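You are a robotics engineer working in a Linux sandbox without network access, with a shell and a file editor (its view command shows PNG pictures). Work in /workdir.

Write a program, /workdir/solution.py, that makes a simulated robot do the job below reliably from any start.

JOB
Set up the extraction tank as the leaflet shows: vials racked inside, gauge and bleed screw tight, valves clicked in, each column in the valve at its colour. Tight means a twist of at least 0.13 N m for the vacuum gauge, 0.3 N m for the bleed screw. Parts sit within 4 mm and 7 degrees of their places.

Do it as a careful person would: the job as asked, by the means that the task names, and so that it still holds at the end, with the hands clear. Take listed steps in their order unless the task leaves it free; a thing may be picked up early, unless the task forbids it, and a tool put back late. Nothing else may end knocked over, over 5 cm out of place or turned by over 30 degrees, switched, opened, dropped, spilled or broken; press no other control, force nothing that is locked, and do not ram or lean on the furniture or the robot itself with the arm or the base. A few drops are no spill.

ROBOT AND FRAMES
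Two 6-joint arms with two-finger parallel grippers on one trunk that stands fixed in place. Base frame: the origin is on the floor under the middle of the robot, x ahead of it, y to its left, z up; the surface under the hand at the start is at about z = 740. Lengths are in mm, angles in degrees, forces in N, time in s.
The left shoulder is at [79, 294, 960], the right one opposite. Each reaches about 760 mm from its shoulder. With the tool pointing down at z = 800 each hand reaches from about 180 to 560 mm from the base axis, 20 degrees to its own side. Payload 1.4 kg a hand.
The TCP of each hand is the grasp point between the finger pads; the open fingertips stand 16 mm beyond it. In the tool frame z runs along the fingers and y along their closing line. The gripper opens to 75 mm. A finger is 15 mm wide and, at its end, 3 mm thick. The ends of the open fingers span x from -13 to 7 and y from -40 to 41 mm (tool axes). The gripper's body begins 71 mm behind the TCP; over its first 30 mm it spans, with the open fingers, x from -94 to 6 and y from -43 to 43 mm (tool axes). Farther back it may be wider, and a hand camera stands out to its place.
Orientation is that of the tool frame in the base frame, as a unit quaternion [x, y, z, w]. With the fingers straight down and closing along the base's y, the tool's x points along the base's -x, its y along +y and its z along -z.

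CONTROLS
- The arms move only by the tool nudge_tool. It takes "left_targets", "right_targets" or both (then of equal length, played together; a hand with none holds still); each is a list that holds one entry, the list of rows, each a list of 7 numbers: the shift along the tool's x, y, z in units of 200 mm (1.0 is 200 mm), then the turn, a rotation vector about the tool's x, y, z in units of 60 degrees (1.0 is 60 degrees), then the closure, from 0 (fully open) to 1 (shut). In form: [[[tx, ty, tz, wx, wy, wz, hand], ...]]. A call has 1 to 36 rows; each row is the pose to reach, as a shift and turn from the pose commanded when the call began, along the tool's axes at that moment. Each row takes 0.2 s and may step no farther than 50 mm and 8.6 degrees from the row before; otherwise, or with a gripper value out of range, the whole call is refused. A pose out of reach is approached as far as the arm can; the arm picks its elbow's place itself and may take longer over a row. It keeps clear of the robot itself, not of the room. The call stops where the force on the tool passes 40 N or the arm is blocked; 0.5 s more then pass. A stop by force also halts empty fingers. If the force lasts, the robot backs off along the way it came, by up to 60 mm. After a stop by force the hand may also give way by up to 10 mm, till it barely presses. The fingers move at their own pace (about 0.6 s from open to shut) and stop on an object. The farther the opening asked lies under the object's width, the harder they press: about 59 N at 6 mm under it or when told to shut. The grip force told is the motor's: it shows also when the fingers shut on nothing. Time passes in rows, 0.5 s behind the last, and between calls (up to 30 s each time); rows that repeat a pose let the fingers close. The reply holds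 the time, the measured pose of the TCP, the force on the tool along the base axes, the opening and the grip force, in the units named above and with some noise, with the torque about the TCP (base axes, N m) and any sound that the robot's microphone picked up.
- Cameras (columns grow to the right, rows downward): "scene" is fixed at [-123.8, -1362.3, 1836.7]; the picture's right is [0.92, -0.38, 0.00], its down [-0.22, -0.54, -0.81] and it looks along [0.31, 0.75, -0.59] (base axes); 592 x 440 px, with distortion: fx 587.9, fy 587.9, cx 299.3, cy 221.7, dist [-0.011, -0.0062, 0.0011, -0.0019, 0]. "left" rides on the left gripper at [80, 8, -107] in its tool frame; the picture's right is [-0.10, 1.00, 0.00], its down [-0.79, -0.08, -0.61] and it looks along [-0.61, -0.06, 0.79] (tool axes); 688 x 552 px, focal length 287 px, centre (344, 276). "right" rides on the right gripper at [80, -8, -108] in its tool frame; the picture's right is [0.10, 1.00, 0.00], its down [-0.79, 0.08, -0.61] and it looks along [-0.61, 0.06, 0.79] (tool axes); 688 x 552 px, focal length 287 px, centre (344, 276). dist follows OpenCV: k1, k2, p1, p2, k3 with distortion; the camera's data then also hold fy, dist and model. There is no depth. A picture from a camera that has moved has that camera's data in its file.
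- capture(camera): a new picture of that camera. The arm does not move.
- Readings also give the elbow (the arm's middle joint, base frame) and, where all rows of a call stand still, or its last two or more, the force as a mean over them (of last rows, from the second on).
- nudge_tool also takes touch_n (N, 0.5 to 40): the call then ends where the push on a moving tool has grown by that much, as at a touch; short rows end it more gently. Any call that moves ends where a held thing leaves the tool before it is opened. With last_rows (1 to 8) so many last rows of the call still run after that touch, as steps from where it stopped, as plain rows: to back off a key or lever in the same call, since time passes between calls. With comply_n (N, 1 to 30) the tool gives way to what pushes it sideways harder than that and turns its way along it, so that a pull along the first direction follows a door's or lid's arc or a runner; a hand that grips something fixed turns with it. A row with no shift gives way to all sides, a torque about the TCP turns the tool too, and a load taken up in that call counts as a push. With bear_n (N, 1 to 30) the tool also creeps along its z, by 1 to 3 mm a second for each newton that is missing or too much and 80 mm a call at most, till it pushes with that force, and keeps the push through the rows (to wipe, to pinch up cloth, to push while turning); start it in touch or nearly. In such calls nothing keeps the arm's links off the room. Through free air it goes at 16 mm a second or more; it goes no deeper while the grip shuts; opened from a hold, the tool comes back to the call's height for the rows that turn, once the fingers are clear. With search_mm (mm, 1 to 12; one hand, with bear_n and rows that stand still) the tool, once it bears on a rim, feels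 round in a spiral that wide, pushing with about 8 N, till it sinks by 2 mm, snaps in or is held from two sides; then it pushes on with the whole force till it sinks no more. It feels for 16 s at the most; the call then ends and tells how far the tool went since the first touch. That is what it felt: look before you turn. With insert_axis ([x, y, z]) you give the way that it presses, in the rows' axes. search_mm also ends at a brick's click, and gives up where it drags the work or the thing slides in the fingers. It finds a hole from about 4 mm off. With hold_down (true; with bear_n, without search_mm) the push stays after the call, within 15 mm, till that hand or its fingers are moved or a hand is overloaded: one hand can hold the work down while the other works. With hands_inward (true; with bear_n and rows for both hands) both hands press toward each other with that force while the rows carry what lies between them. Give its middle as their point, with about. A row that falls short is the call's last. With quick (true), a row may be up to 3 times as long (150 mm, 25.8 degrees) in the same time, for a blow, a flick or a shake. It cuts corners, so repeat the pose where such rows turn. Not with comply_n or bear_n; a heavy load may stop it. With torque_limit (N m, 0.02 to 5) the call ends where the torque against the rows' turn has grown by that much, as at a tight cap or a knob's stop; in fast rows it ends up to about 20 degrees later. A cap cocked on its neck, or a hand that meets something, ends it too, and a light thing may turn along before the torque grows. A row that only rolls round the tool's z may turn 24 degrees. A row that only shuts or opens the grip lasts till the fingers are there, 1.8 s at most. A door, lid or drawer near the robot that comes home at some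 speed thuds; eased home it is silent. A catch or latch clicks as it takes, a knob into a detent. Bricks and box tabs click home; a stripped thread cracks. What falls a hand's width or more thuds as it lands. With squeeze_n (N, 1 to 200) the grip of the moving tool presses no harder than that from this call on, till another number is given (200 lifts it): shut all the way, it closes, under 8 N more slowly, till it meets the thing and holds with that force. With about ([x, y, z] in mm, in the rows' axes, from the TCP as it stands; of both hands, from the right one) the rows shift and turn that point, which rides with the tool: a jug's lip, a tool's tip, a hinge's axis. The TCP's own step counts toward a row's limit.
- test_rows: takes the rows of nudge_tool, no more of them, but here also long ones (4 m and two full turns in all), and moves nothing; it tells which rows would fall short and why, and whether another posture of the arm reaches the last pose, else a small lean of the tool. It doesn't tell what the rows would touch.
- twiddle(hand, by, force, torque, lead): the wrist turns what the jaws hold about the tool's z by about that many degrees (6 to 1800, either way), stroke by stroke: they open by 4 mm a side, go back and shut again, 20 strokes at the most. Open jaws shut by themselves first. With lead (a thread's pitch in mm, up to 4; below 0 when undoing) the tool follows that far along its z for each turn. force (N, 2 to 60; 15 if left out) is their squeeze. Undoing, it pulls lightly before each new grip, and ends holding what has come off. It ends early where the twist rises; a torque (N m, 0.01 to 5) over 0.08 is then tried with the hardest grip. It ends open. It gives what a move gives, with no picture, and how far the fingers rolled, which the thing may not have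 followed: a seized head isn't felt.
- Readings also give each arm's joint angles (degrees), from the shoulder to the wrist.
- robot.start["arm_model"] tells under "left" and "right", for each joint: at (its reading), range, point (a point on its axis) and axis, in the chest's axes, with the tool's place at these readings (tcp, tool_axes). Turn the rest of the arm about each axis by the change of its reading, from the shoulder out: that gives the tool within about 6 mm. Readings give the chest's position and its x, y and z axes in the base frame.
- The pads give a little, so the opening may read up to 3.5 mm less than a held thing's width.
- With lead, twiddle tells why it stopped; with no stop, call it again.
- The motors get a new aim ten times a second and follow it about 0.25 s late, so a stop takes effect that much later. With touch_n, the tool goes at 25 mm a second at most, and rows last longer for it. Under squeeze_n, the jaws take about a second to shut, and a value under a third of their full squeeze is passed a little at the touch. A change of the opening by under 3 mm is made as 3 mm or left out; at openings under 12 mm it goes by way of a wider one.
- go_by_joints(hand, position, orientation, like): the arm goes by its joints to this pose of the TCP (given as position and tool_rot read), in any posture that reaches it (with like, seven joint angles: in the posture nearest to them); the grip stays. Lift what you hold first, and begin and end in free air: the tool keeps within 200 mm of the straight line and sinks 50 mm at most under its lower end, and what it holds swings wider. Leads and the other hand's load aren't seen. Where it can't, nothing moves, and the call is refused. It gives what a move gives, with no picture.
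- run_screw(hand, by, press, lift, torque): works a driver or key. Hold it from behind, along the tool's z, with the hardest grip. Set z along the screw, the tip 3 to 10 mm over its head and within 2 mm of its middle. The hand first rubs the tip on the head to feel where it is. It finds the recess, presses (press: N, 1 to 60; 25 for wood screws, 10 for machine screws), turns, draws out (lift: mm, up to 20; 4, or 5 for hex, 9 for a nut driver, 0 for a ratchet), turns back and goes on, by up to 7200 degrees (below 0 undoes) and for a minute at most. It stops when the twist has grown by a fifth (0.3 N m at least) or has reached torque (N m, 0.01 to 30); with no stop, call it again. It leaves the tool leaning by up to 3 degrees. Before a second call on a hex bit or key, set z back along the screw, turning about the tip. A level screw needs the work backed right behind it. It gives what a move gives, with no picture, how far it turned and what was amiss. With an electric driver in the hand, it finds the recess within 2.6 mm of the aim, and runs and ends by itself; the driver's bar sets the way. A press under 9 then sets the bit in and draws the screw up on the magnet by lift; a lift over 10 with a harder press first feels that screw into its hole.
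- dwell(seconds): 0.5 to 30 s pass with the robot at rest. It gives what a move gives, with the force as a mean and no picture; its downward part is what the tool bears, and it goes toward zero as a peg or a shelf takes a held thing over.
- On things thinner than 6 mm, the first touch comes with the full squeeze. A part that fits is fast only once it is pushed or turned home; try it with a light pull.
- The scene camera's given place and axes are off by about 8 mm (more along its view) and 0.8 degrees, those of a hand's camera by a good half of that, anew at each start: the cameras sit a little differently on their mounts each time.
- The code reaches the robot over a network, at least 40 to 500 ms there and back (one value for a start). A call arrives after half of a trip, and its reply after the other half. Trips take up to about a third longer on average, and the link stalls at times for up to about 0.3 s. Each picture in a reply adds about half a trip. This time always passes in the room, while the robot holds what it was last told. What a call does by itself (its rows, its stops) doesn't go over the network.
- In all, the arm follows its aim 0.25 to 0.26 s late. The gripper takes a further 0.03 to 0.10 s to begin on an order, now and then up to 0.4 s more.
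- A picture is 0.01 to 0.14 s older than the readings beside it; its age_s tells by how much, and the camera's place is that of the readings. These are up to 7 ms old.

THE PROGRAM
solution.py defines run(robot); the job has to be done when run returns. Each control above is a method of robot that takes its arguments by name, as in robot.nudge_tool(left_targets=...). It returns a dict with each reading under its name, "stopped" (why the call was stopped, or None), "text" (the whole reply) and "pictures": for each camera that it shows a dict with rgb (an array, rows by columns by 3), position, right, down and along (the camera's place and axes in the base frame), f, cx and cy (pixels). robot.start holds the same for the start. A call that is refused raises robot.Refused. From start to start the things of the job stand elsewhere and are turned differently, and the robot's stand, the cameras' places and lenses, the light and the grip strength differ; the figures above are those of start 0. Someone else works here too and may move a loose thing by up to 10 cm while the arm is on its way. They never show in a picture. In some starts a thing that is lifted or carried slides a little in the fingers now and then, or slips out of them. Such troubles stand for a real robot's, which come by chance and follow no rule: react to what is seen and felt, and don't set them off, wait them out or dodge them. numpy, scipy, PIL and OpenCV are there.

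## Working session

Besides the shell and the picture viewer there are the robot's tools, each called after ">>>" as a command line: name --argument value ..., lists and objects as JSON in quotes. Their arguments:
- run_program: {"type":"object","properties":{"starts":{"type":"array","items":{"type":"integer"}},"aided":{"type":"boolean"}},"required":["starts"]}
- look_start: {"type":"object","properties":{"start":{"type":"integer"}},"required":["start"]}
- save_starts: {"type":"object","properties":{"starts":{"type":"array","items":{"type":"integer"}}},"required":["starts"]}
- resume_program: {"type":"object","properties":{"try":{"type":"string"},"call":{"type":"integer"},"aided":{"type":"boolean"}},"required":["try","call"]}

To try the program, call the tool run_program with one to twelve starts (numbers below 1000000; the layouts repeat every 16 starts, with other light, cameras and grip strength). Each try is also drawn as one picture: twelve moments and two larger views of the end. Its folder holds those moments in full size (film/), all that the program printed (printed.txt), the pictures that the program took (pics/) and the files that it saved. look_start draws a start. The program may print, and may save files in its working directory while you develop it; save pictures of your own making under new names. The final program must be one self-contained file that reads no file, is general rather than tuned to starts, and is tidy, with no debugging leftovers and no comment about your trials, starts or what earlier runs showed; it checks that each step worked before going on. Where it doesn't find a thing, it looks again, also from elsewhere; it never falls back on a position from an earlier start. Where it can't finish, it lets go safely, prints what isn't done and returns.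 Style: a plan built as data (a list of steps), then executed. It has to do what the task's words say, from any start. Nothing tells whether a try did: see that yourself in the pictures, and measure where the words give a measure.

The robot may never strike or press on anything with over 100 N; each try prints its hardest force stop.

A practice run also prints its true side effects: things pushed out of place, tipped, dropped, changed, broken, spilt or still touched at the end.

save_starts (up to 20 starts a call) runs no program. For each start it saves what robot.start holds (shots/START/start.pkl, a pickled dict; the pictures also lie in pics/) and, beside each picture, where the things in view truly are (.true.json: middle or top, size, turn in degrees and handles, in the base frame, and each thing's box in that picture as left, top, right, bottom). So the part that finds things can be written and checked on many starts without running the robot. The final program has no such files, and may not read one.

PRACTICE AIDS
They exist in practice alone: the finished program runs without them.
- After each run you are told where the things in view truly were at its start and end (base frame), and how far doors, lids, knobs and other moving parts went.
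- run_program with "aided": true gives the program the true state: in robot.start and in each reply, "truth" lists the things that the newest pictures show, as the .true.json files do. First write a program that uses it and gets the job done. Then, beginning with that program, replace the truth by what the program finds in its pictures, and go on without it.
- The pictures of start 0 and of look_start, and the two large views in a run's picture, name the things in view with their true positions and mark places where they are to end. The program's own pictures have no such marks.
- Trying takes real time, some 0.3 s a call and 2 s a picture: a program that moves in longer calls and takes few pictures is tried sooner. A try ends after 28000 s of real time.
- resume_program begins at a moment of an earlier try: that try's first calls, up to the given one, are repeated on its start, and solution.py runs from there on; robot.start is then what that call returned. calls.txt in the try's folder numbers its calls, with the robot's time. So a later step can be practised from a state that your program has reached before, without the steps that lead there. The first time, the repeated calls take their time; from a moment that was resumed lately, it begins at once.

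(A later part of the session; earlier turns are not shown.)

View /workdir/v/a.png

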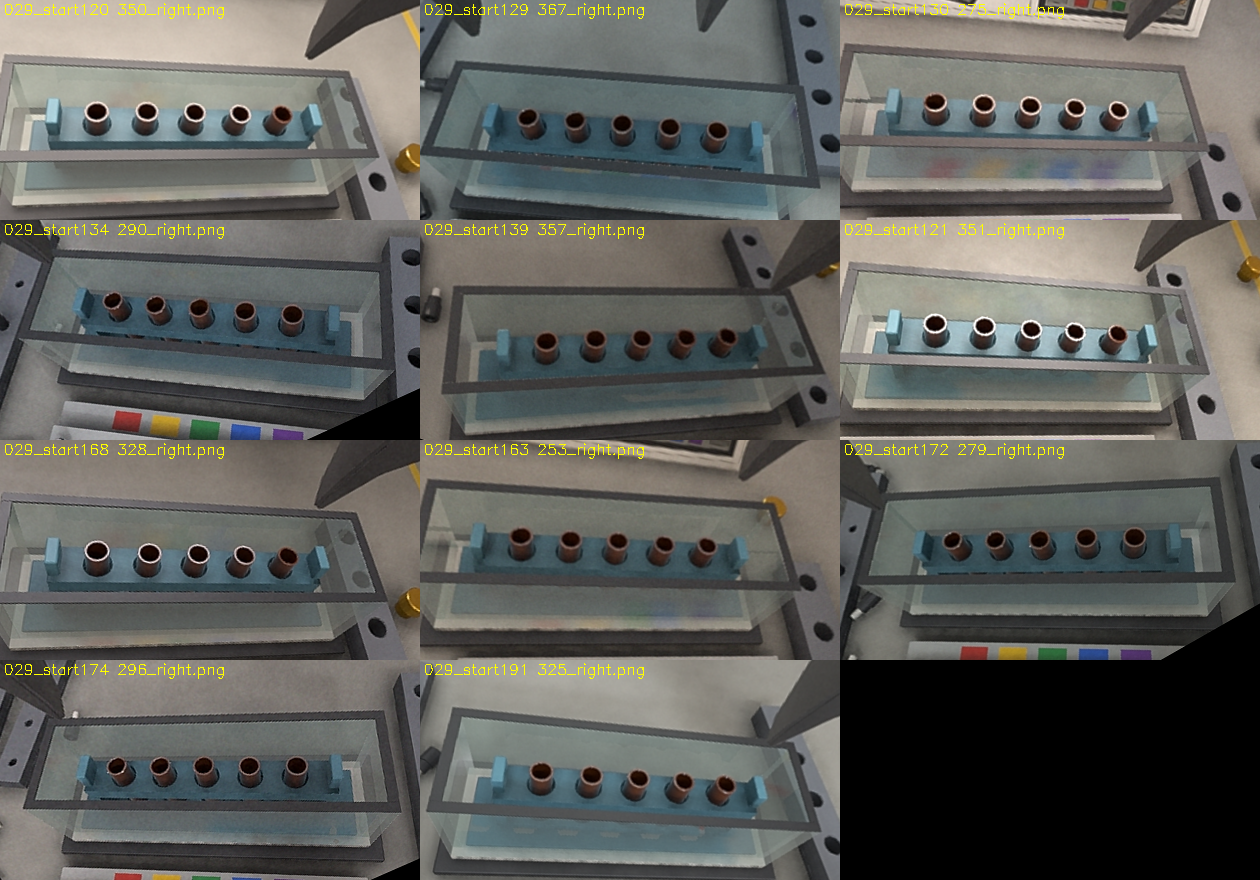

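```bash
cd /workdir; wc -l src/*.py; cat src/g_grips.py
```

```text
   340 src/a_motion.py
   188 src/b_shapes.py
   522 src/c_sight.py
   283 src/d_search.py
   195 src/e_room.py
   449 src/f_eyes.py
   238 src/g_grips.py
   576 src/h_hands.py
   201 src/i_job.py
  2992 total

# ---------------------------------------------------------------- choosing grips

Grip = namedtuple("Grip", "frame width cost")     # the tool's frame within the thing's
Stance = namedtuple("Stance", "cost frame opening")

HOVER = 14.0                                      # how far over its seat's mouth a thing is held for a last look
TIPS, PADS = (1, 0, 11.5), (-1, 0, 7)             # points between the fingers that a thing's axis may pass through
BULGES = [(-90, 0, -71), (80, 0, -107)]           # the back of the gripper, and the camera
ROUND_GRIPS = {"vial": [59, 45], "valve": [25.5], "gauge": [25], "screw": [20.5], **dict.fromkeys(COLOURS, [60, 45, 32])}
PITCHES = [-135, -120, -105, -90, -75, -60, -45, -38, -30, -15, 0, 15, 30, 45, 55, 65, 75, 82, 90, 105, 120, 135, 142]
LONG_GRIPS = {"rack": (48, 28.0, PADS), "lid": (20.5, 30.2, TIPS)}
TABS = [(-96, 0, 61), (96, 0, 61)]                # the rack's handles, for where no finger fits beside it


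@lru_cache(maxsize=None)
def grips(kind):
    """The ways to hold a kind of thing."""
    shape, found = SHAPES[kind], []
    if kind in LONG_GRIPS:
        height, width, pinch = LONG_GRIPS[kind]
        for yaw, pitch in product((0, 180), (-15, 0, 12, 24)):
            found += [Grip(tool([x, 0, height], yaw, pitch) @ frame(np.negative(pinch)), width, abs(x) / 12 + abs(pitch) / 25)
                      for x in (-34, -17, 0, 17, 34)]
            found += [Grip(tool(tab, yaw + 90, pitch) @ frame(np.negative(TIPS)), 7.4, 18 + abs(pitch) / 25)
                      for tab in TABS if kind == "rack"]
        return found
    for rank, height in enumerate(ROUND_GRIPS[kind]):
        width = 2 * max(radius for _, _, radius, low, high in shape.rods if low <= height <= high)
        for pitch in PITCHES + [-165, -150, 150, 165, 180] * (kind in THREADS):
            for pinch in (PADS, TIPS):
                T = tool([0, 0, height], 0, pitch) @ frame(np.negative(pinch))
                snag = -gripper(round(width), 1).distance(apply(inverse(T), shape.cloud)).min()
                end_on = kind == "valve" and -60 < pitch < -20           # the camera would look down its axis
                if snag < 2.6:
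                    found.append(Grip(T, width, abs(pitch - 15) / 70 + (pinch is TIPS) + 0.3 * rank + 2.5 * (snag > 1) + 3 * end_on))
    if kind == "valve":                           # end to end, for one that lies where no finger fits beside it
        lying = frame(shape.centre, turn([0, -np.pi / 2, 0]))
        found += [Grip(lying @ tool([0, 0, 0], yaw, pitch) @ frame(np.negative(TIPS)), 2 * shape.half[2], 3 + abs(pitch) / 40)
                  for yaw in (-90, 90) for pitch in (-30, -15, 0, 15, 30, 45)]
    return found


def tilt_of(T):
    """By how many degrees a tool frame is off pointing straight down."""
    return np.degrees(np.arccos(np.clip(-T[2, 2], -1, 1)))


def lift_of(thing):
    return max(0.0, thing.sunk_to - thing.pose()[2, 3]) + 28


def alike(thing, T):
    """Frames in which a thing would look the same as in a given one."""
    if thing.big:
        return [T]
    axis, height = T[:3, 2], ROUND_GRIPS[thing.kind][0]
    if abs(axis[2]) > 0.985:
        R = np.diag([1.0, np.sign(axis[2]), np.sign(axis[2])])
        return [frame(T[:3, 3] + height * (axis - R[:, 2]), spin(angle) @ R) for angle in range(0, 360, 15)]
    level = unit(cross(UP, axis))
    R = np.c_[cross(level, axis), level, axis]
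    return [frame(T[:3, 3], R @ spin(angle)) for angle in (0, 180, 13, -13, 167, 193, 25, -25, 155, 205)]


# Ways to straddle a thing: cost, room at each finger, a shift across and along it, a turn and a lean.
STRADDLES = [(0, 7, 0, 0, 0, 0), (1.2, 4.5, 0, 0, 0, 0), (2.2, 2.5, 0, 0, 0, 0)]
SKEW_STRADDLES = sorted(STRADDLES + [(2.4 + 0.5 * abs(across) + 0.2 * abs(along) + 0.05 * abs(degrees), 4, across, along, degrees, 0)
                                     for across in (0, -2, 2, -4.5, 4.5, -7, 7) for along in (0, -4, 4) for degrees in (0, -20, 20)])
WIDE_STRADDLES = [(0, 11, 0, 0, 0, 0), (0.8, 7, 0, 0, 0, 0), (2.2, 4.5, 0, 0, 0, 0), (3.6, 2.5, 0, 0, 0, 0)]
LEANING_STRADDLES = STRADDLES + [(2.4 + 0.3 * abs(lean), 6, 0, 0, 0, lean) for lean in (-7, 7, -12, 12, -17, 17)]


class Stances:
    """Rates how a hand can come straight down to take up, or to put down, a thing that has a frame."""

    def __init__(self, room, thing, T, rise, taking, tight=0.0):
        self.room, self.hand, self.frames, self.rise = room, room.hand, alike(thing, T), rise
        self.tight = tight                        # the least clearance that will do
        self.care = 1 if taking else 2
        self.widest = 0 if thing.big else 2 * thing.shape.rods[:, 2].max()
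        self.straddles, self.skews = WIDE_STRADDLES if taking and thing.is_tippy() else STRADDLES, [0]
        if taking and (thing.big or abs(T[2, 2]) < 0.3):
            self.straddles = LEANING_STRADDLES if thing.big else SKEW_STRADDLES
            self.skews += [-28, 28] * (thing.kind == "valve")            # for more reach; the pads turn it square
        self.watched = not (taking or thing.big) and rise < 30 and T[2, 2] > 0.9
        self.reached, self.rated = {}, {}

    def awkwardness(self, T, q, leeway):
        tilt, bend, elbow = tilt_of(T), abs(np.degrees(q[4]) - 90), np.degrees(q[2] - self.hand.chain.low[2])
        snagging = sum(np.exp(-(((T - S) / [1.2, 1.2, 1.2, 40]) ** 2).sum()) for S in self.room.snags)
        return (self.care * (max(0, tilt - 30) / 25 + max(0, tilt - 56) / 6 + max(0, 30 - elbow) / 7)
                + 6 * abs(T[2, 1]) + 20 * max(0, abs(T[2, 1]) - 0.27) + 4 * (self.care - 1) * max(0, T[2, 0] - 0.35)
                + max(0, 14 - leeway) / 5 + bend / 100 + max(0, bend - 38) ** 2 / 200 + 0.25 * abs(q[5]) + 4 * snagging)

    def is_blind(self, T):
        """Whether something hides a shallow seat from the camera of a hand that hovers over a frame."""
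        eye, mouth = apply(T, self.hand.camera.local[:3, 3]) + self.rise * UP, self.frames[0][:3, 3] + (self.rise - HOVER + 4) * UP
        return self.watched and self.room.distance(np.linspace(eye, mouth, 24)[:-2]) < 2

    def reachable(self, grip, near=None):
        """The tool frames in reach for a grip, each with what its posture costs."""
        if id(grip) not in self.reached:
            options = []
            for T, skew in product((T @ grip.frame for T in self.frames), self.skews):
                T = turned(T, apply(T, TIPS), skew) if skew else T
                in_the_open = T[2, 2] < 0.1 and apply(T, BULGES)[:, 2].min() > BENCH
                low = self.hand.solve(T, False) if in_the_open else None
                high = None if low is None else self.hand.solve(shifted(T, self.rise * UP), False)
                leeway = 0 if high is None else min(self.hand.leeway(low), self.hand.leeway(high))
                if leeway > 1:
                    way = 0 if near is None else np.abs(high - near).max()
                    options.append((self.awkwardness(T, low, leeway) + 2 * way + abs(skew) / 4 + 2.5 * self.is_blind(T), T, skew))
            self.reached[id(grip)] = sorted(options, key=lambda option: option[0])
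        return self.reached[id(grip)]

    def bound(self, grip):
        """What a grip costs here at least."""
        if id(grip) in self.rated:
            return self.rated[id(grip)].cost
        return self.reachable(grip)[0][0] if self.reachable(grip) else np.inf

    def best(self, grip, near=None):
        if id(grip) not in self.rated:
            best = Stance(np.inf, None, None)
            for (cost, T, skew), (extra, slack, across, along, degrees, lean) in product(self.reachable(grip, near), self.straddles):
                if cost + extra < best.cost and not (skew and extra):
                    opening, least = max(grip.width, self.widest - 1) + 2 * slack + abs(skew) / 7, 5.0
                    ahead = cross(UP, T[:3, 1])
                    S = twisted(T, np.r_[across * T[:3, 1] + along * ahead, np.radians(degrees * UP + lean * ahead)], apply(T, TIPS))
                    for z in (0, 10, 22, 36, self.rise):
                        if least > self.tight and z <= self.rise and cost + extra + 0.6 * (5 - least) < best.cost:
                            least = min(least, self.room.clearance(shifted(S, z * UP), opening))
                    total = cost + extra + 0.6 * (5 - least)
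                    if least > self.tight and total < best.cost:
                        total += self.room.hazard(S, opening)
                    q = self.hand.solve(S) if least > self.tight and total < best.cost else None
                    if q is not None and self.room.arm_room(q, opening) > 2 * self.tight:
                        trunk = self.hand.trunk_room(q, opening)
                        if trunk > 14 + 0.5 * self.tight:
                            best = min(best, Stance(total + max(0, 30 - trunk) / 7, S, opening), key=lambda stance: stance.cost)
            self.rated[id(grip)] = best
        return self.rated[id(grip)]


def nowhere(places):
    return np.zeros(len(places), bool)


class Planner:
    """Chooses the hand and the grip for a transfer, and a stop on the way where one grip won't do."""

    def __init__(self, belief, thing, tight=0.0, without=()):
        self.belief, self.thing, self.tight = belief, thing, tight
        self.rooms = [Room(belief, hand, [thing, *without], alone=True) for hand in belief.hands.values()]
        self.others = [other for other in belief.known() if other is not thing and other.root() not in belief.hands.values()]
        self.source = [Stances(room, thing, thing.pose(), lift_of(thing), True, tight) for room in self.rooms]

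    def at(self, seat):
        return [Stances(room, self.thing, seat_frame(seat), seat.depth + HOVER, False, self.tight) for room in self.rooms]

    def options(self, ends):
        """Each grip of each hand with its own cost, and what it costs at least at one end of a transfer; the cheapest first."""
        options = [(grip.cost + 3 * self.thing.failed.count((end.hand.name, id(grip))), end.bound(grip), side, grip)
                   for side, end in enumerate(ends) for grip in grips(self.thing.kind)]
        return sorted(options, key=lambda option: option[0] + option[1])

    def transfer(self, ends, others, limit=np.inf):
        """The least cost under a limit of a transfer between two places, and its hand and grip."""
        choice = None
        for own, bound, side, grip in self.options(ends):
            if own + bound >= limit:
                break
            here, there = ends[side], others[side]
            if own + bound + there.bound(grip) < limit and own + here.best(grip).cost + there.bound(grip) < limit:
                cost = own + here.best(grip).cost + there.best(grip).cost
                if cost < limit:
                    limit, choice = cost, (here.hand, grip)
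        return limit, choice

    def sidelined(self, y):
        """By how much a place is too near to the sides of the job's area, where other people's things may stand."""
        right, left = self.belief.area[:, 1]
        return np.maximum(0, 85 - np.minimum(y - right, left - y))

    def open_spots(self, keep_off):
        """Handy places on the bench with room around them."""
        (front, right), (back, left) = self.belief.area
        spots = np.array([[x, y, BENCH + 7] for x in np.arange(front + 22, back - 20, 12) for y in np.arange(right + 15, left - 10, 12)])
        free = np.min([other.shape.distance(apply(inverse(other.pose()), spots)) for other in self.others], 0)
        reach = np.min([np.linalg.norm(spots[:, :2] - room.hand.chain.points[0, :2], axis=1) for room in self.rooms], 0)
        merit = (np.minimum(free, 70) + 0.4 * np.minimum(spots[:, 0] - front, 60) - 0.15 * np.abs(reach - 330)
                 - 0.05 * np.linalg.norm(spots - self.thing.middle(), axis=1) - 0.6 * self.sidelined(spots[:, 1]))
        merit[(free < 26) | keep_off(spots[:, :2])] = -np.inf
        for _ in range(8):
            if np.isfinite(merit.max()):
                spot = spots[merit.argmax()]
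                merit[np.linalg.norm(spots - spot, axis=1) < 110] = -np.inf
                yield spot

    def stops(self, keep_off, tilts):
        """Places to put the thing down, each with a surcharge: on the bench, and in empty holes."""
        thing, seats = self.thing, []
        stands = int(thing.kind in THREADS and thing.pose()[2, 2] > -0.7)
        poses = [(0, 0)] * stands + list(product(range(0, 360, 45), tilts[stands:]))
        for spot, (yaw, tilt) in product(self.open_spots(keep_off), poses):
            R = Rotation.from_euler("ZY", (yaw, tilt), degrees=True).as_matrix()
            place = np.r_[(spot - R @ thing.shape.centre)[:2], BENCH - (thing.shape.extremes @ R[2]).min()]
            rolls_off = (1 + 2 * (thing.kind == "vial")) * abs(R[1, 2]) * max(0, 1.5 - (spot[0] - self.belief.area[0, 0]) / 80)
            extra = 2 * (thing.kind == "vial") + rolls_off + abs(wrap(tilt, 90)) / 4 + 6 * stands * (tilt > 0)
            extra += self.sidelined(spot[1]) ** 2 / 400
            seats.append((extra + norm(place - thing.middle()) / 150, Seat(None, frame(place, R), 10)))
        for holder in (other for other in self.others if other.kind == HOLDER_OF.get(thing.kind)):
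            floor, mouth = HOLDERS[holder.kind]
            for x in STORES:
                top = apply(holder.pose(), [[x, 0, mouth + 10]])
                if all(other.shape.distance(apply(inverse(other.pose()), top))[0] > 12
                       for other in self.others + [thing] if other is not holder):
                    seats.append((2.0, Seat(holder, frame([x, 0, floor]), mouth - floor, 5)))
        return sorted(seats, key=lambda pair: pair[0])

    def plan(self, seat, keep_off=nowhere, aside=False):
        """The cost, the hand, the grip and the seat of the next transfer, if there is one; with aside, of one to a stop."""
        goal = seat and self.at(seat)
        best, choice = (np.inf, None) if aside else self.transfer(self.source, goal)
        first = seat
        if best > 11 and not self.thing.big:
            best -= 4
            for extra, stop in self.stops(keep_off, (90, 105, 120) if self.thing.pose()[2, 2] < -0.7 else (90,)):
                between = self.at(stop)
                least = min(sum(self.options(goal)[0][:2]), 40) if goal else 0
                cost, leg = self.transfer(self.source, between, best - extra - least)
                if leg:
                    onward, second = self.transfer(goal, between, best - extra - cost) if goal else (0, True)
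                    onward = onward if second else 40
                    if extra + cost + onward < best - 0.3:
                        best, choice, first = extra + cost + onward, leg, stop
        return choice and (best, *choice, first)
```

```bash
cd /workdir; cat src/d_search.py
```

```text
# ---------------------------------------------------------------- finding things

def marks(tone, weight, x=(0,), y=(0,), z=(0,), beside=(0,)):
    """Points of a thing that show a tone (or, with a weight below zero, don't); beside is across the line of sight."""
    points = np.array([[a, b, c, d] for a in x for b in y for c in z for d in beside], float)
    return tone, weight, points


def both(*values):
    return [sign * value for value in values for sign in (-1, 1)]


def block_marks(tone, x, y, z):
    return [marks(tone, 1, both(x - 6, 0.62 * x, x / 5), both(y - 6), [z]),
            marks(tone, -0.6, both(x - 15, x / 3), both(y + 12), [z / 2]), marks(tone, -0.4, both(x + 12), both(6), [z / 2])]


MARKS = {
    "lid": [marks(colour, 0.2, [x - 5, x + 5], both(28), [12]) for x, colour in zip(SLOTS, COLOURS)],
    "rack": block_marks("teal", 121, 30, 3) + [marks("teal", 0.5, both(85, 51, 17), both(8), [52])],
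    "tank": [marks("black", 0.6, both(135, 90, 30), both(45), [7]), marks("black", 0.4, both(126, 80, 30), both(35), [92]),
             marks("floor", 0.4, both(110, 60, 20), both(15), [13]), marks("black", -0.6, both(110, 60, 20), both(15), [13])],
    "strip": block_marks("slate", 118, 16, 14) + [marks("black", 0.3, STORES, z=[14])],
    "tray": block_marks("slate", 118, 19, 24) + [marks("brown", 0.3, STORES, z=[30])],
    "vial": [marks("brown", 1, z=[30, 45, 58], beside=both(3)), marks("brown", -0.7, z=[30, 45, 58], beside=both(12)),
             marks("brown", -0.2, z=[82])],
    "gauge": [marks("white", 1, both(8), both(8), [33]), marks("brass", 0.5, z=[3], beside=both(4)),
              marks("black", 0.4, z=[20], beside=both(19)), marks("white", -0.7, z=[33], beside=both(23)),
              marks("black", -0.2, z=[20], beside=both(27))],
    "screw": [marks("brass", 1, z=[18, 26], beside=both(7)), marks("brass", -0.7, z=[18, 26], beside=both(18)),
              marks("brass", -0.4, z=[-18, 50])],
    "valve": [marks("black", 1, z=[15, 22, 28], beside=both(3.5)), marks("white", 0.6, z=[3, 7]),
              marks("black", -0.7, z=[15, 22, 28], beside=both(12)), marks("black", -0.25, z=[42]),
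              marks("black", -0.25, z=[3]), marks("white", -0.6, z=[5], beside=both(8))],
    **{colour: [marks(colour, 1, z=[29, 38, 47], beside=both(3)), marks(colour, -0.6, z=[29, 47], beside=both(12)),
                marks(colour, -0.4, z=[12, 66]), marks("white", 0.3, z=[16, 62, 68])] for colour in COLOURS},
}
TILTS = {"vial": [0, 0, 90], "valve": [90, 90, 0, 180], "gauge": [0, 0, 0, 54, 90, 180], "screw": [0, 0, 0, 74, 90, 180],
         **{colour: [0, 0, 90, 90, 55, 180] for colour in COLOURS}}
TELLTALES = {"lid": 5, "gauge": 2, "valve": 2}    # how many of a thing's first marks a search may start from
HOLDERS = {"strip": (5, 14), "tray": (5, 24)}     # the heights of a hole's floor and of its mouth
HOLDER_OF = {"vial": "tray", "valve": "strip", **dict.fromkeys(COLOURS, "strip")}
SLOPPY = {"black": 0.14, "white": 0.05, "floor": 0.02}
# The height that a thing is most nearly mirrored about, and the gain of support and the amount of edges that show it reversed.
ENDS = {"valve": (21, 0.17, 30), "screw": (13, 0.1, 40), **dict.fromkeys(COLOURS, (38.75, 0.035, 85))}


def is_reversible(kind, T):
    """Whether a thing with a frame might just as well be the other way round."""
    return kind == "screw" or kind in ENDS and abs(T[2, 2]) < 0.6


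def end_for_end(kind):
    return frame([0, 0, 2 * ENDS[kind][0]], np.diag([1.0, -1.0, -1.0]))


def likeness(image, tone, gloss=0.0, ceiling=np.inf):
    """From 0 to 1: how much each pixel looks like a tone, in light or shade."""
    own = np.log(np.minimum(np.array(TONES[tone]) + gloss, ceiling) + 0.06).astype(np.float32)
    logs = np.log(image + np.float32(0.06)) - own
    light = logs.mean(-1)
    hue = ((logs - light[..., None]) ** 2).sum(-1) / (0.012 + 0.4 * norm(own - own.mean()) + SLOPPY.get(tone, 0)) ** 2
    darker, lighter = {"black": (1.5, 0.22), "white": (0.17, 1.0), "slate": (0.5, 0.25), "floor": (0.2, 0.3)}.get(tone, (0.7, 0.4))
    return np.exp(-0.5 * (hue + (light / np.where(light < 0, darker, lighter)) ** 2))


class Relief:
    """How high over the bench something can rest at each place: on top of some things, or else at a given level."""

    def __init__(self, things, level=0.0):
        self.heights = np.full((100, 200), level)
        for thing in things:
            cloud = apply(thing.pose(), thing.shape.cloud)
            np.maximum.at(self.heights, self.cells(cloud[:, :2]), cloud[:, 2] - BENCH)
        raised = self.heights[self.heights > 3]
        self.levels = raised if len(raised) else [level]

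    def cells(self, places):
        return tuple(np.clip(places / 10 + [0, 100], 0, [99, 199]).astype(int).T)

    def __call__(self, places):
        return self.heights[self.cells(places)]


def enlarged(coarse):
    return cv2.resize(coarse, None, fx=COARSE, fy=COARSE, interpolation=cv2.INTER_NEAREST)


class Search:
    """Looks for things in several pictures by scoring a great many poses."""

    def __init__(self, belief, views, relief=None):
        self.belief, self.views, self.relief = belief, views, relief
        self.eyes = [view.eye() for view in views]
        self.random = np.random.default_rng(0)
        self.maps = {}
        self.covers = [belief.rendering(view) for view in views]

    def map(self, k, tone):
        """Likeness to a tone; not a number where a known thing accounts for that tone."""
        if (k, tone) not in self.maps:
            depth, colour, _ = self.covers[k]
            known = cv2.dilate((np.isfinite(depth) & (likeness(colour, tone) > 0.3)).astype(np.uint8), np.ones((2, 2)))
            view, glosses = self.views[k], (0, 0.22) if tone in COLOURS else (0,)
            like = np.max([likeness(view.image, tone, gloss, view.ceiling) for gloss in glosses], 0).astype(np.float16)
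            like[enlarged(known) > 0] = np.nan
            self.maps[k, tone] = like
        return self.maps[k, tone]

    def holes(self, kind):
        """Where a thing of a kind could stand in a holder."""
        holders = [thing for thing in self.belief.known() if thing.kind == HOLDER_OF.get(kind)]
        return [apply(holder.pose(), [x, 0, 0])[:2] for holder in holders for x in STORES]

    def frames(self, kind, poses):
        """Places, axes and hidden heights for rows of x and y of the middle, heading and tilt."""
        shape, levels = SHAPES[kind], np.zeros((len(poses), 2))
        if self.relief is not None:
            ahead = shape.half[0] * np.c_[np.cos(np.radians(poses[:, 2])), np.sin(np.radians(poses[:, 2]))] * (shape.radius > 60)
            levels[:, 0] = np.max([self.relief(poses[:, :2] + share * ahead) for share in (-0.8, -0.4, 0, 0.4, 0.8)], 0)
        for hole in self.holes(kind):
            levels[(np.linalg.norm(poses[:, :2] - hole, axis=1) < 5) & (poses[:, 3] == 0)] = HOLDERS[HOLDER_OF[kind]]
        R = Rotation.from_euler("ZY", poses[:, 2:], degrees=True).as_matrix()
        lowest = (R[:, 2] @ shape.extremes.T).min(1)
        return np.c_[poses[:, :2] - (R @ shape.centre)[:, :2], BENCH + levels[:, 0] - lowest], R, levels[:, 1]

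    def score(self, kind, poses):
        places, R, hidden = self.frames(kind, poses)
        total, count = np.zeros(len(poses)), np.zeros(len(poses))
        local = np.vstack([points for _, _, points in MARKS[kind]])
        centres = (places[:, None] + local[:, :3] @ R.transpose(0, 2, 1)).astype(np.float32)
        for k, (view, eye) in enumerate(zip(self.views, self.eyes)):
            beside = unit(np.cross(R[:, :, 2], places - eye[:3, 3])).astype(np.float32)
            pixels, ahead = view.project(eye.astype(np.float32), centres + local[:, 3:].astype(np.float32) * beside[:, None])
            u, v = np.clip(pixels + 0.5, 0, view.size - 1).astype(int).transpose(2, 0, 1)
            shown = view.inside(pixels) & (ahead[..., 2] > 40) & (self.covers[k][0][v // COARSE, u // COARSE] > ahead[..., 2] - 6)
            shown &= centres[..., 2] > BENCH + hidden[:, None]
            first, worth, seen = 0, 0, 0
            for tone, weight, points in MARKS[kind]:
                part = slice(first, first + len(points))
                first = part.stop
                like = self.map(k, tone)[v[:, part], u[:, part]].astype(np.float32)
                valid = shown[:, part] & ~np.isnan(like)
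                worth = worth + weight * np.where(valid, like - 0.25 * (weight > 0), 0).mean(1)
                seen = seen + (weight > 0) * weight * valid.mean(1)
            total += np.maximum(worth, -0.1)
            count += seen
        return total / (count + 0.8)

    def seeds(self, kind, count, zone):
        """Random poses that each bring one of the thing's marks onto a pixel of its tone."""
        poses = []
        for k, (view, eye) in enumerate(zip(self.views, self.eyes)):
            tone, _, points = MARKS[kind][k % TELLTALES.get(kind, 1)]
            v, u = np.nonzero((self.map(k, tone) > 0.45) & (enlarged(self.covers[k][0]) > 130))
            if len(u):
                pick = self.random.integers(len(u), size=4 * count // len(self.views))
                rays = view.rays(eye, np.c_[u[pick], v[pick]])
                tries = np.c_[np.zeros((len(pick), 2)), self.random.uniform(-180, 180, len(pick)),
                              self.random.choice(TILTS.get(kind, [0]), len(pick))]
                tries[::2, 2] = 90 * np.round(tries[::2, 2] / 90) + wrap(tries[::2, 2], 90) / 4
                places, R, _ = self.frames(kind, tries)
                mark = places + np.einsum("nij,nj->ni", R, points[self.random.integers(len(points), size=len(pick)), :3])
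                if self.relief is not None:
                    mark[:, 2] += self.random.choice(self.relief.levels, len(pick)) - self.relief(tries[:, :2])
                reach = (mark[:, 2] - eye[2, 3]) / np.minimum(rays[:, 2], -1e-3)
                tries[:, :2] = eye[:2, 3] + reach[:, None] * rays[:, :2] - mark[:, :2]
                poses.append(tries[zone(tries[:, :2]) & (reach < 650)])
        poses = np.vstack(poses + [np.zeros((0, 4))])
        crowd = np.unique(poses[:, :2] // 12, axis=0, return_inverse=True, return_counts=True)
        return poses[np.argsort(self.random.random(len(poses)) * crowd[2][crowd[1].ravel()] ** 0.7)[:count]]

    def varied(self, kind, poses, mm):
        """Poses near the given ones; when the scatter is wide, some small things get another way to rest."""
        shape, count = SHAPES[kind], len(poses)
        poses, noise = poses.copy(), self.random.normal(size=(count, 5)) * mm
        if mm > 3 and shape.radius < 60:
            poses[::2, 2:] = np.c_[self.random.uniform(-180, 180, count), self.random.choice(TILTS.get(kind, [0]), count)][::2]
        along = np.radians(poses[:, 2])
        poses[:, :2] += noise[:, :2] + 2 * (shape.radius > 60) * noise[:, 4:] * np.c_[np.cos(along), np.sin(along)]
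        poses[:, 2] += noise[:, 2] * 60 / shape.radius
        poses[:, 3] += noise[:, 3] * 30 / shape.radius * (poses[:, 3] % 180 > 0)
        return poses

    def hunches(self, kind, best):
        """Poses worth a try even if they score poorly: a holder one hole along from its best ones, a small thing in a hole."""
        if kind in HOLDERS:
            return [pose + np.r_[shift * spin(pose[2])[:2, 0], 0, 0] for pose in best[:4] for shift in both(STORES[3])]
        return [np.r_[hole, 0, 0] for hole in self.holes(kind)]

    def candidates(self, kind, wanted, zone):
        """The best poses at places apart from each other."""
        shape = SHAPES[kind]
        poses = self.seeds(kind, 3000 + 250 * wanted, zone)
        if not len(poses):
            return []
        scores = self.score(kind, poses)
        for mm in (6, 5, 4, 3, 2, 1.4, 1):
            order = np.argsort(-scores)
            poses, scores = poses[order], scores[order]
            free, groups = np.ones(len(poses), bool), []
            while free.any() and len(groups) < (3 if mm > 4 else 1) * wanted:
                offsets = poses[:, :2] - poses[free.argmax(), :2]
                if shape.radius > 60:
                    offsets = offsets @ spin(poses[free.argmax(), 2])[:2, :2] * [0.12, 0.6]
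                near = free & (np.linalg.norm(offsets, axis=1) < 13 + 0.2 * shape.radius * (shape.radius < 60))
                near &= (poses[:, 3] == 0) == (poses[free.argmax(), 3] == 0)
                groups.append(np.resize(np.flatnonzero(near)[:6], 60 if mm > 4 else 150))
                free &= ~near
            tries = self.varied(kind, poses[np.concatenate(groups)], mm)
            poses, scores = np.vstack([poses, tries]), np.r_[scores, self.score(kind, tries)]
        poses = poses[[group[0] for group in groups]]
        poses = np.vstack([poses, [pose for pose in self.hunches(kind, poses) if zone(pose[None, :2])[0]] or poses[:0]])
        return [(score, frame(place, R), hidden)
                for k, (score, place, R, hidden) in enumerate(zip(self.score(kind, poses), *self.frames(kind, poses)))
                if score > (0.03 if k < len(groups) else -0.05)]

    def verify(self, kind, T, hidden):
        """Fits the edges in the nearest pictures; gives the thing and the share of its edges that are there."""
        thing = Thing(kind, None)
        thing.local, thing.sunk_to = T, BENCH + hidden + 1
        lengthwise = np.r_[T[:3, 0] * 8 * (kind in HOLDERS), 0, 0, 0]
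        doubt, fits = resting_doubt(thing, 3) + np.outer(lengthwise, lengthwise), []
        middle = apply(T, thing.shape.centre)
        for k in np.argsort([norm(eye[:3, 3] - middle) for eye in self.eyes]):
            view = self.views[k]
            self.belief.advance(view.readings)
            fit = Fit(view, thing, thing.local, doubt + self.belief.slack(view.hand, middle), self.belief.scene())
            if fit.amount > 5:
                fits.append(fit)
                if fit.support > 0.5:
                    gain = doubt @ np.linalg.inv(doubt + self.belief.slack(view.hand, middle) + 1e-9 * np.eye(6))
                    thing.local = twisted(thing.local, gain @ fit.moved, apply(thing.local, thing.shape.centre))
                    doubt = doubt - gain @ (doubt - np.linalg.inv(np.linalg.inv(fit.doubt) + fit.weight) @ gain.T)
                    doubt = (doubt + doubt.T) / 2
            if len(fits) == 4:
                break
        return thing, sum(fit.amount * fit.support for fit in fits) / (sum(fit.amount for fit in fits) + 6)

    def starts(self, kind, T, thorough):
        """Frames to fit a candidate from: either way round if that is in doubt, and a lying valve at any heading."""
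        starts = [T, T @ end_for_end(kind)] if is_reversible(kind, T) else [T]
        if thorough and kind == "valve" and len(starts) > 1:
            poses = np.array([[*apply(T, SHAPES[kind].centre)[:2], heading(T[:3, 2]) + angle, 90] for angle in range(0, 360, 30)])
            starts += [frame(place, R) for place, R, _ in zip(*self.frames(kind, poses))]
            starts += [turned(starts[2], apply(starts[2], 5 * UP), angle) for angle in both(12, 24, 36)]
        return starts

    def find(self, wanted, zone, thorough):
        """For counts of kinds, the best things that don't overlap; a thorough search tries more of them and asks for less."""
        rated = []
        for kind, count in wanted.items():
            for rank, (score, T, hidden) in enumerate(self.candidates(kind, 2 * count + (22 if thorough else 2), zone)):
                thing, support = max((self.verify(kind, start, hidden) for start in self.starts(kind, T, thorough and rank < 8)),
                                     key=lambda pair: pair[1])
                cloud = apply(thing.local, thing.shape.cloud)
                cloud = cloud[cloud[:, 2] > thing.sunk_to]
                room = np.min([np.full(len(cloud), -0.5)] + [other.shape.distance(apply(inverse(other.pose()), cloud))
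                                                             for other in self.belief.known()], 0)
                support += 0.08 * (hidden > 0) - 0.05 * (0.25 < abs(thing.local[2, 2]) < 0.98) + 0.5 * (score - 0.15) * thing.big
                support -= 0.03 * max(-room.min() - 2, 0) + 2 * max(np.mean(room < -0.5) - 0.1, 0)
                if support > (0.46 - 0.08 * thing.big if thorough else 0.62 - 0.12 * thing.big):
                    rated.append((support + (1.0 if thorough else 0.5) * score, thing))
        found = []
        for _, thing in sorted(rated, key=lambda pair: -pair[0]):
            apart = all(other.shape.distance(apply(inverse(other.pose()), thing.middle()[None]))[0] > 1
                        for other in found + self.belief.known() if other.kind not in ("tank", "rack"))
            if apart and sum(other.kind == thing.kind for other in found) < wanted[thing.kind]:
                found.append(thing)
        return found


def resting_doubt(thing, mm, share=1.0):
    """How unsure the pose is of a thing that lies, is perched or stands in a holder or on the bench; share scales all but its place."""
    lowest = apply(thing.pose(), thing.shape.extremes)[:, 2].min()
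    if lowest > max(BENCH + 4, thing.sunk_to):
        return spread([mm, mm, 4 * share], [6 * share, 6 * share, 60 * mm / thing.shape.radius])
    if abs(thing.pose()[2, 2]) < 0.98:
        return spread([mm, mm, 1.5 * share], [5 * share, 5 * share, 60 * mm / thing.shape.radius])
    if thing.sunk_to > BENCH + 5:
        return spread([mm, mm, 0.5 * share], [1.5 * share, 1.5 * share, 1])
    return spread([mm, mm, 0.3 * share], [0.15 * share, 0.15 * share, 40 * mm / thing.shape.radius])
```

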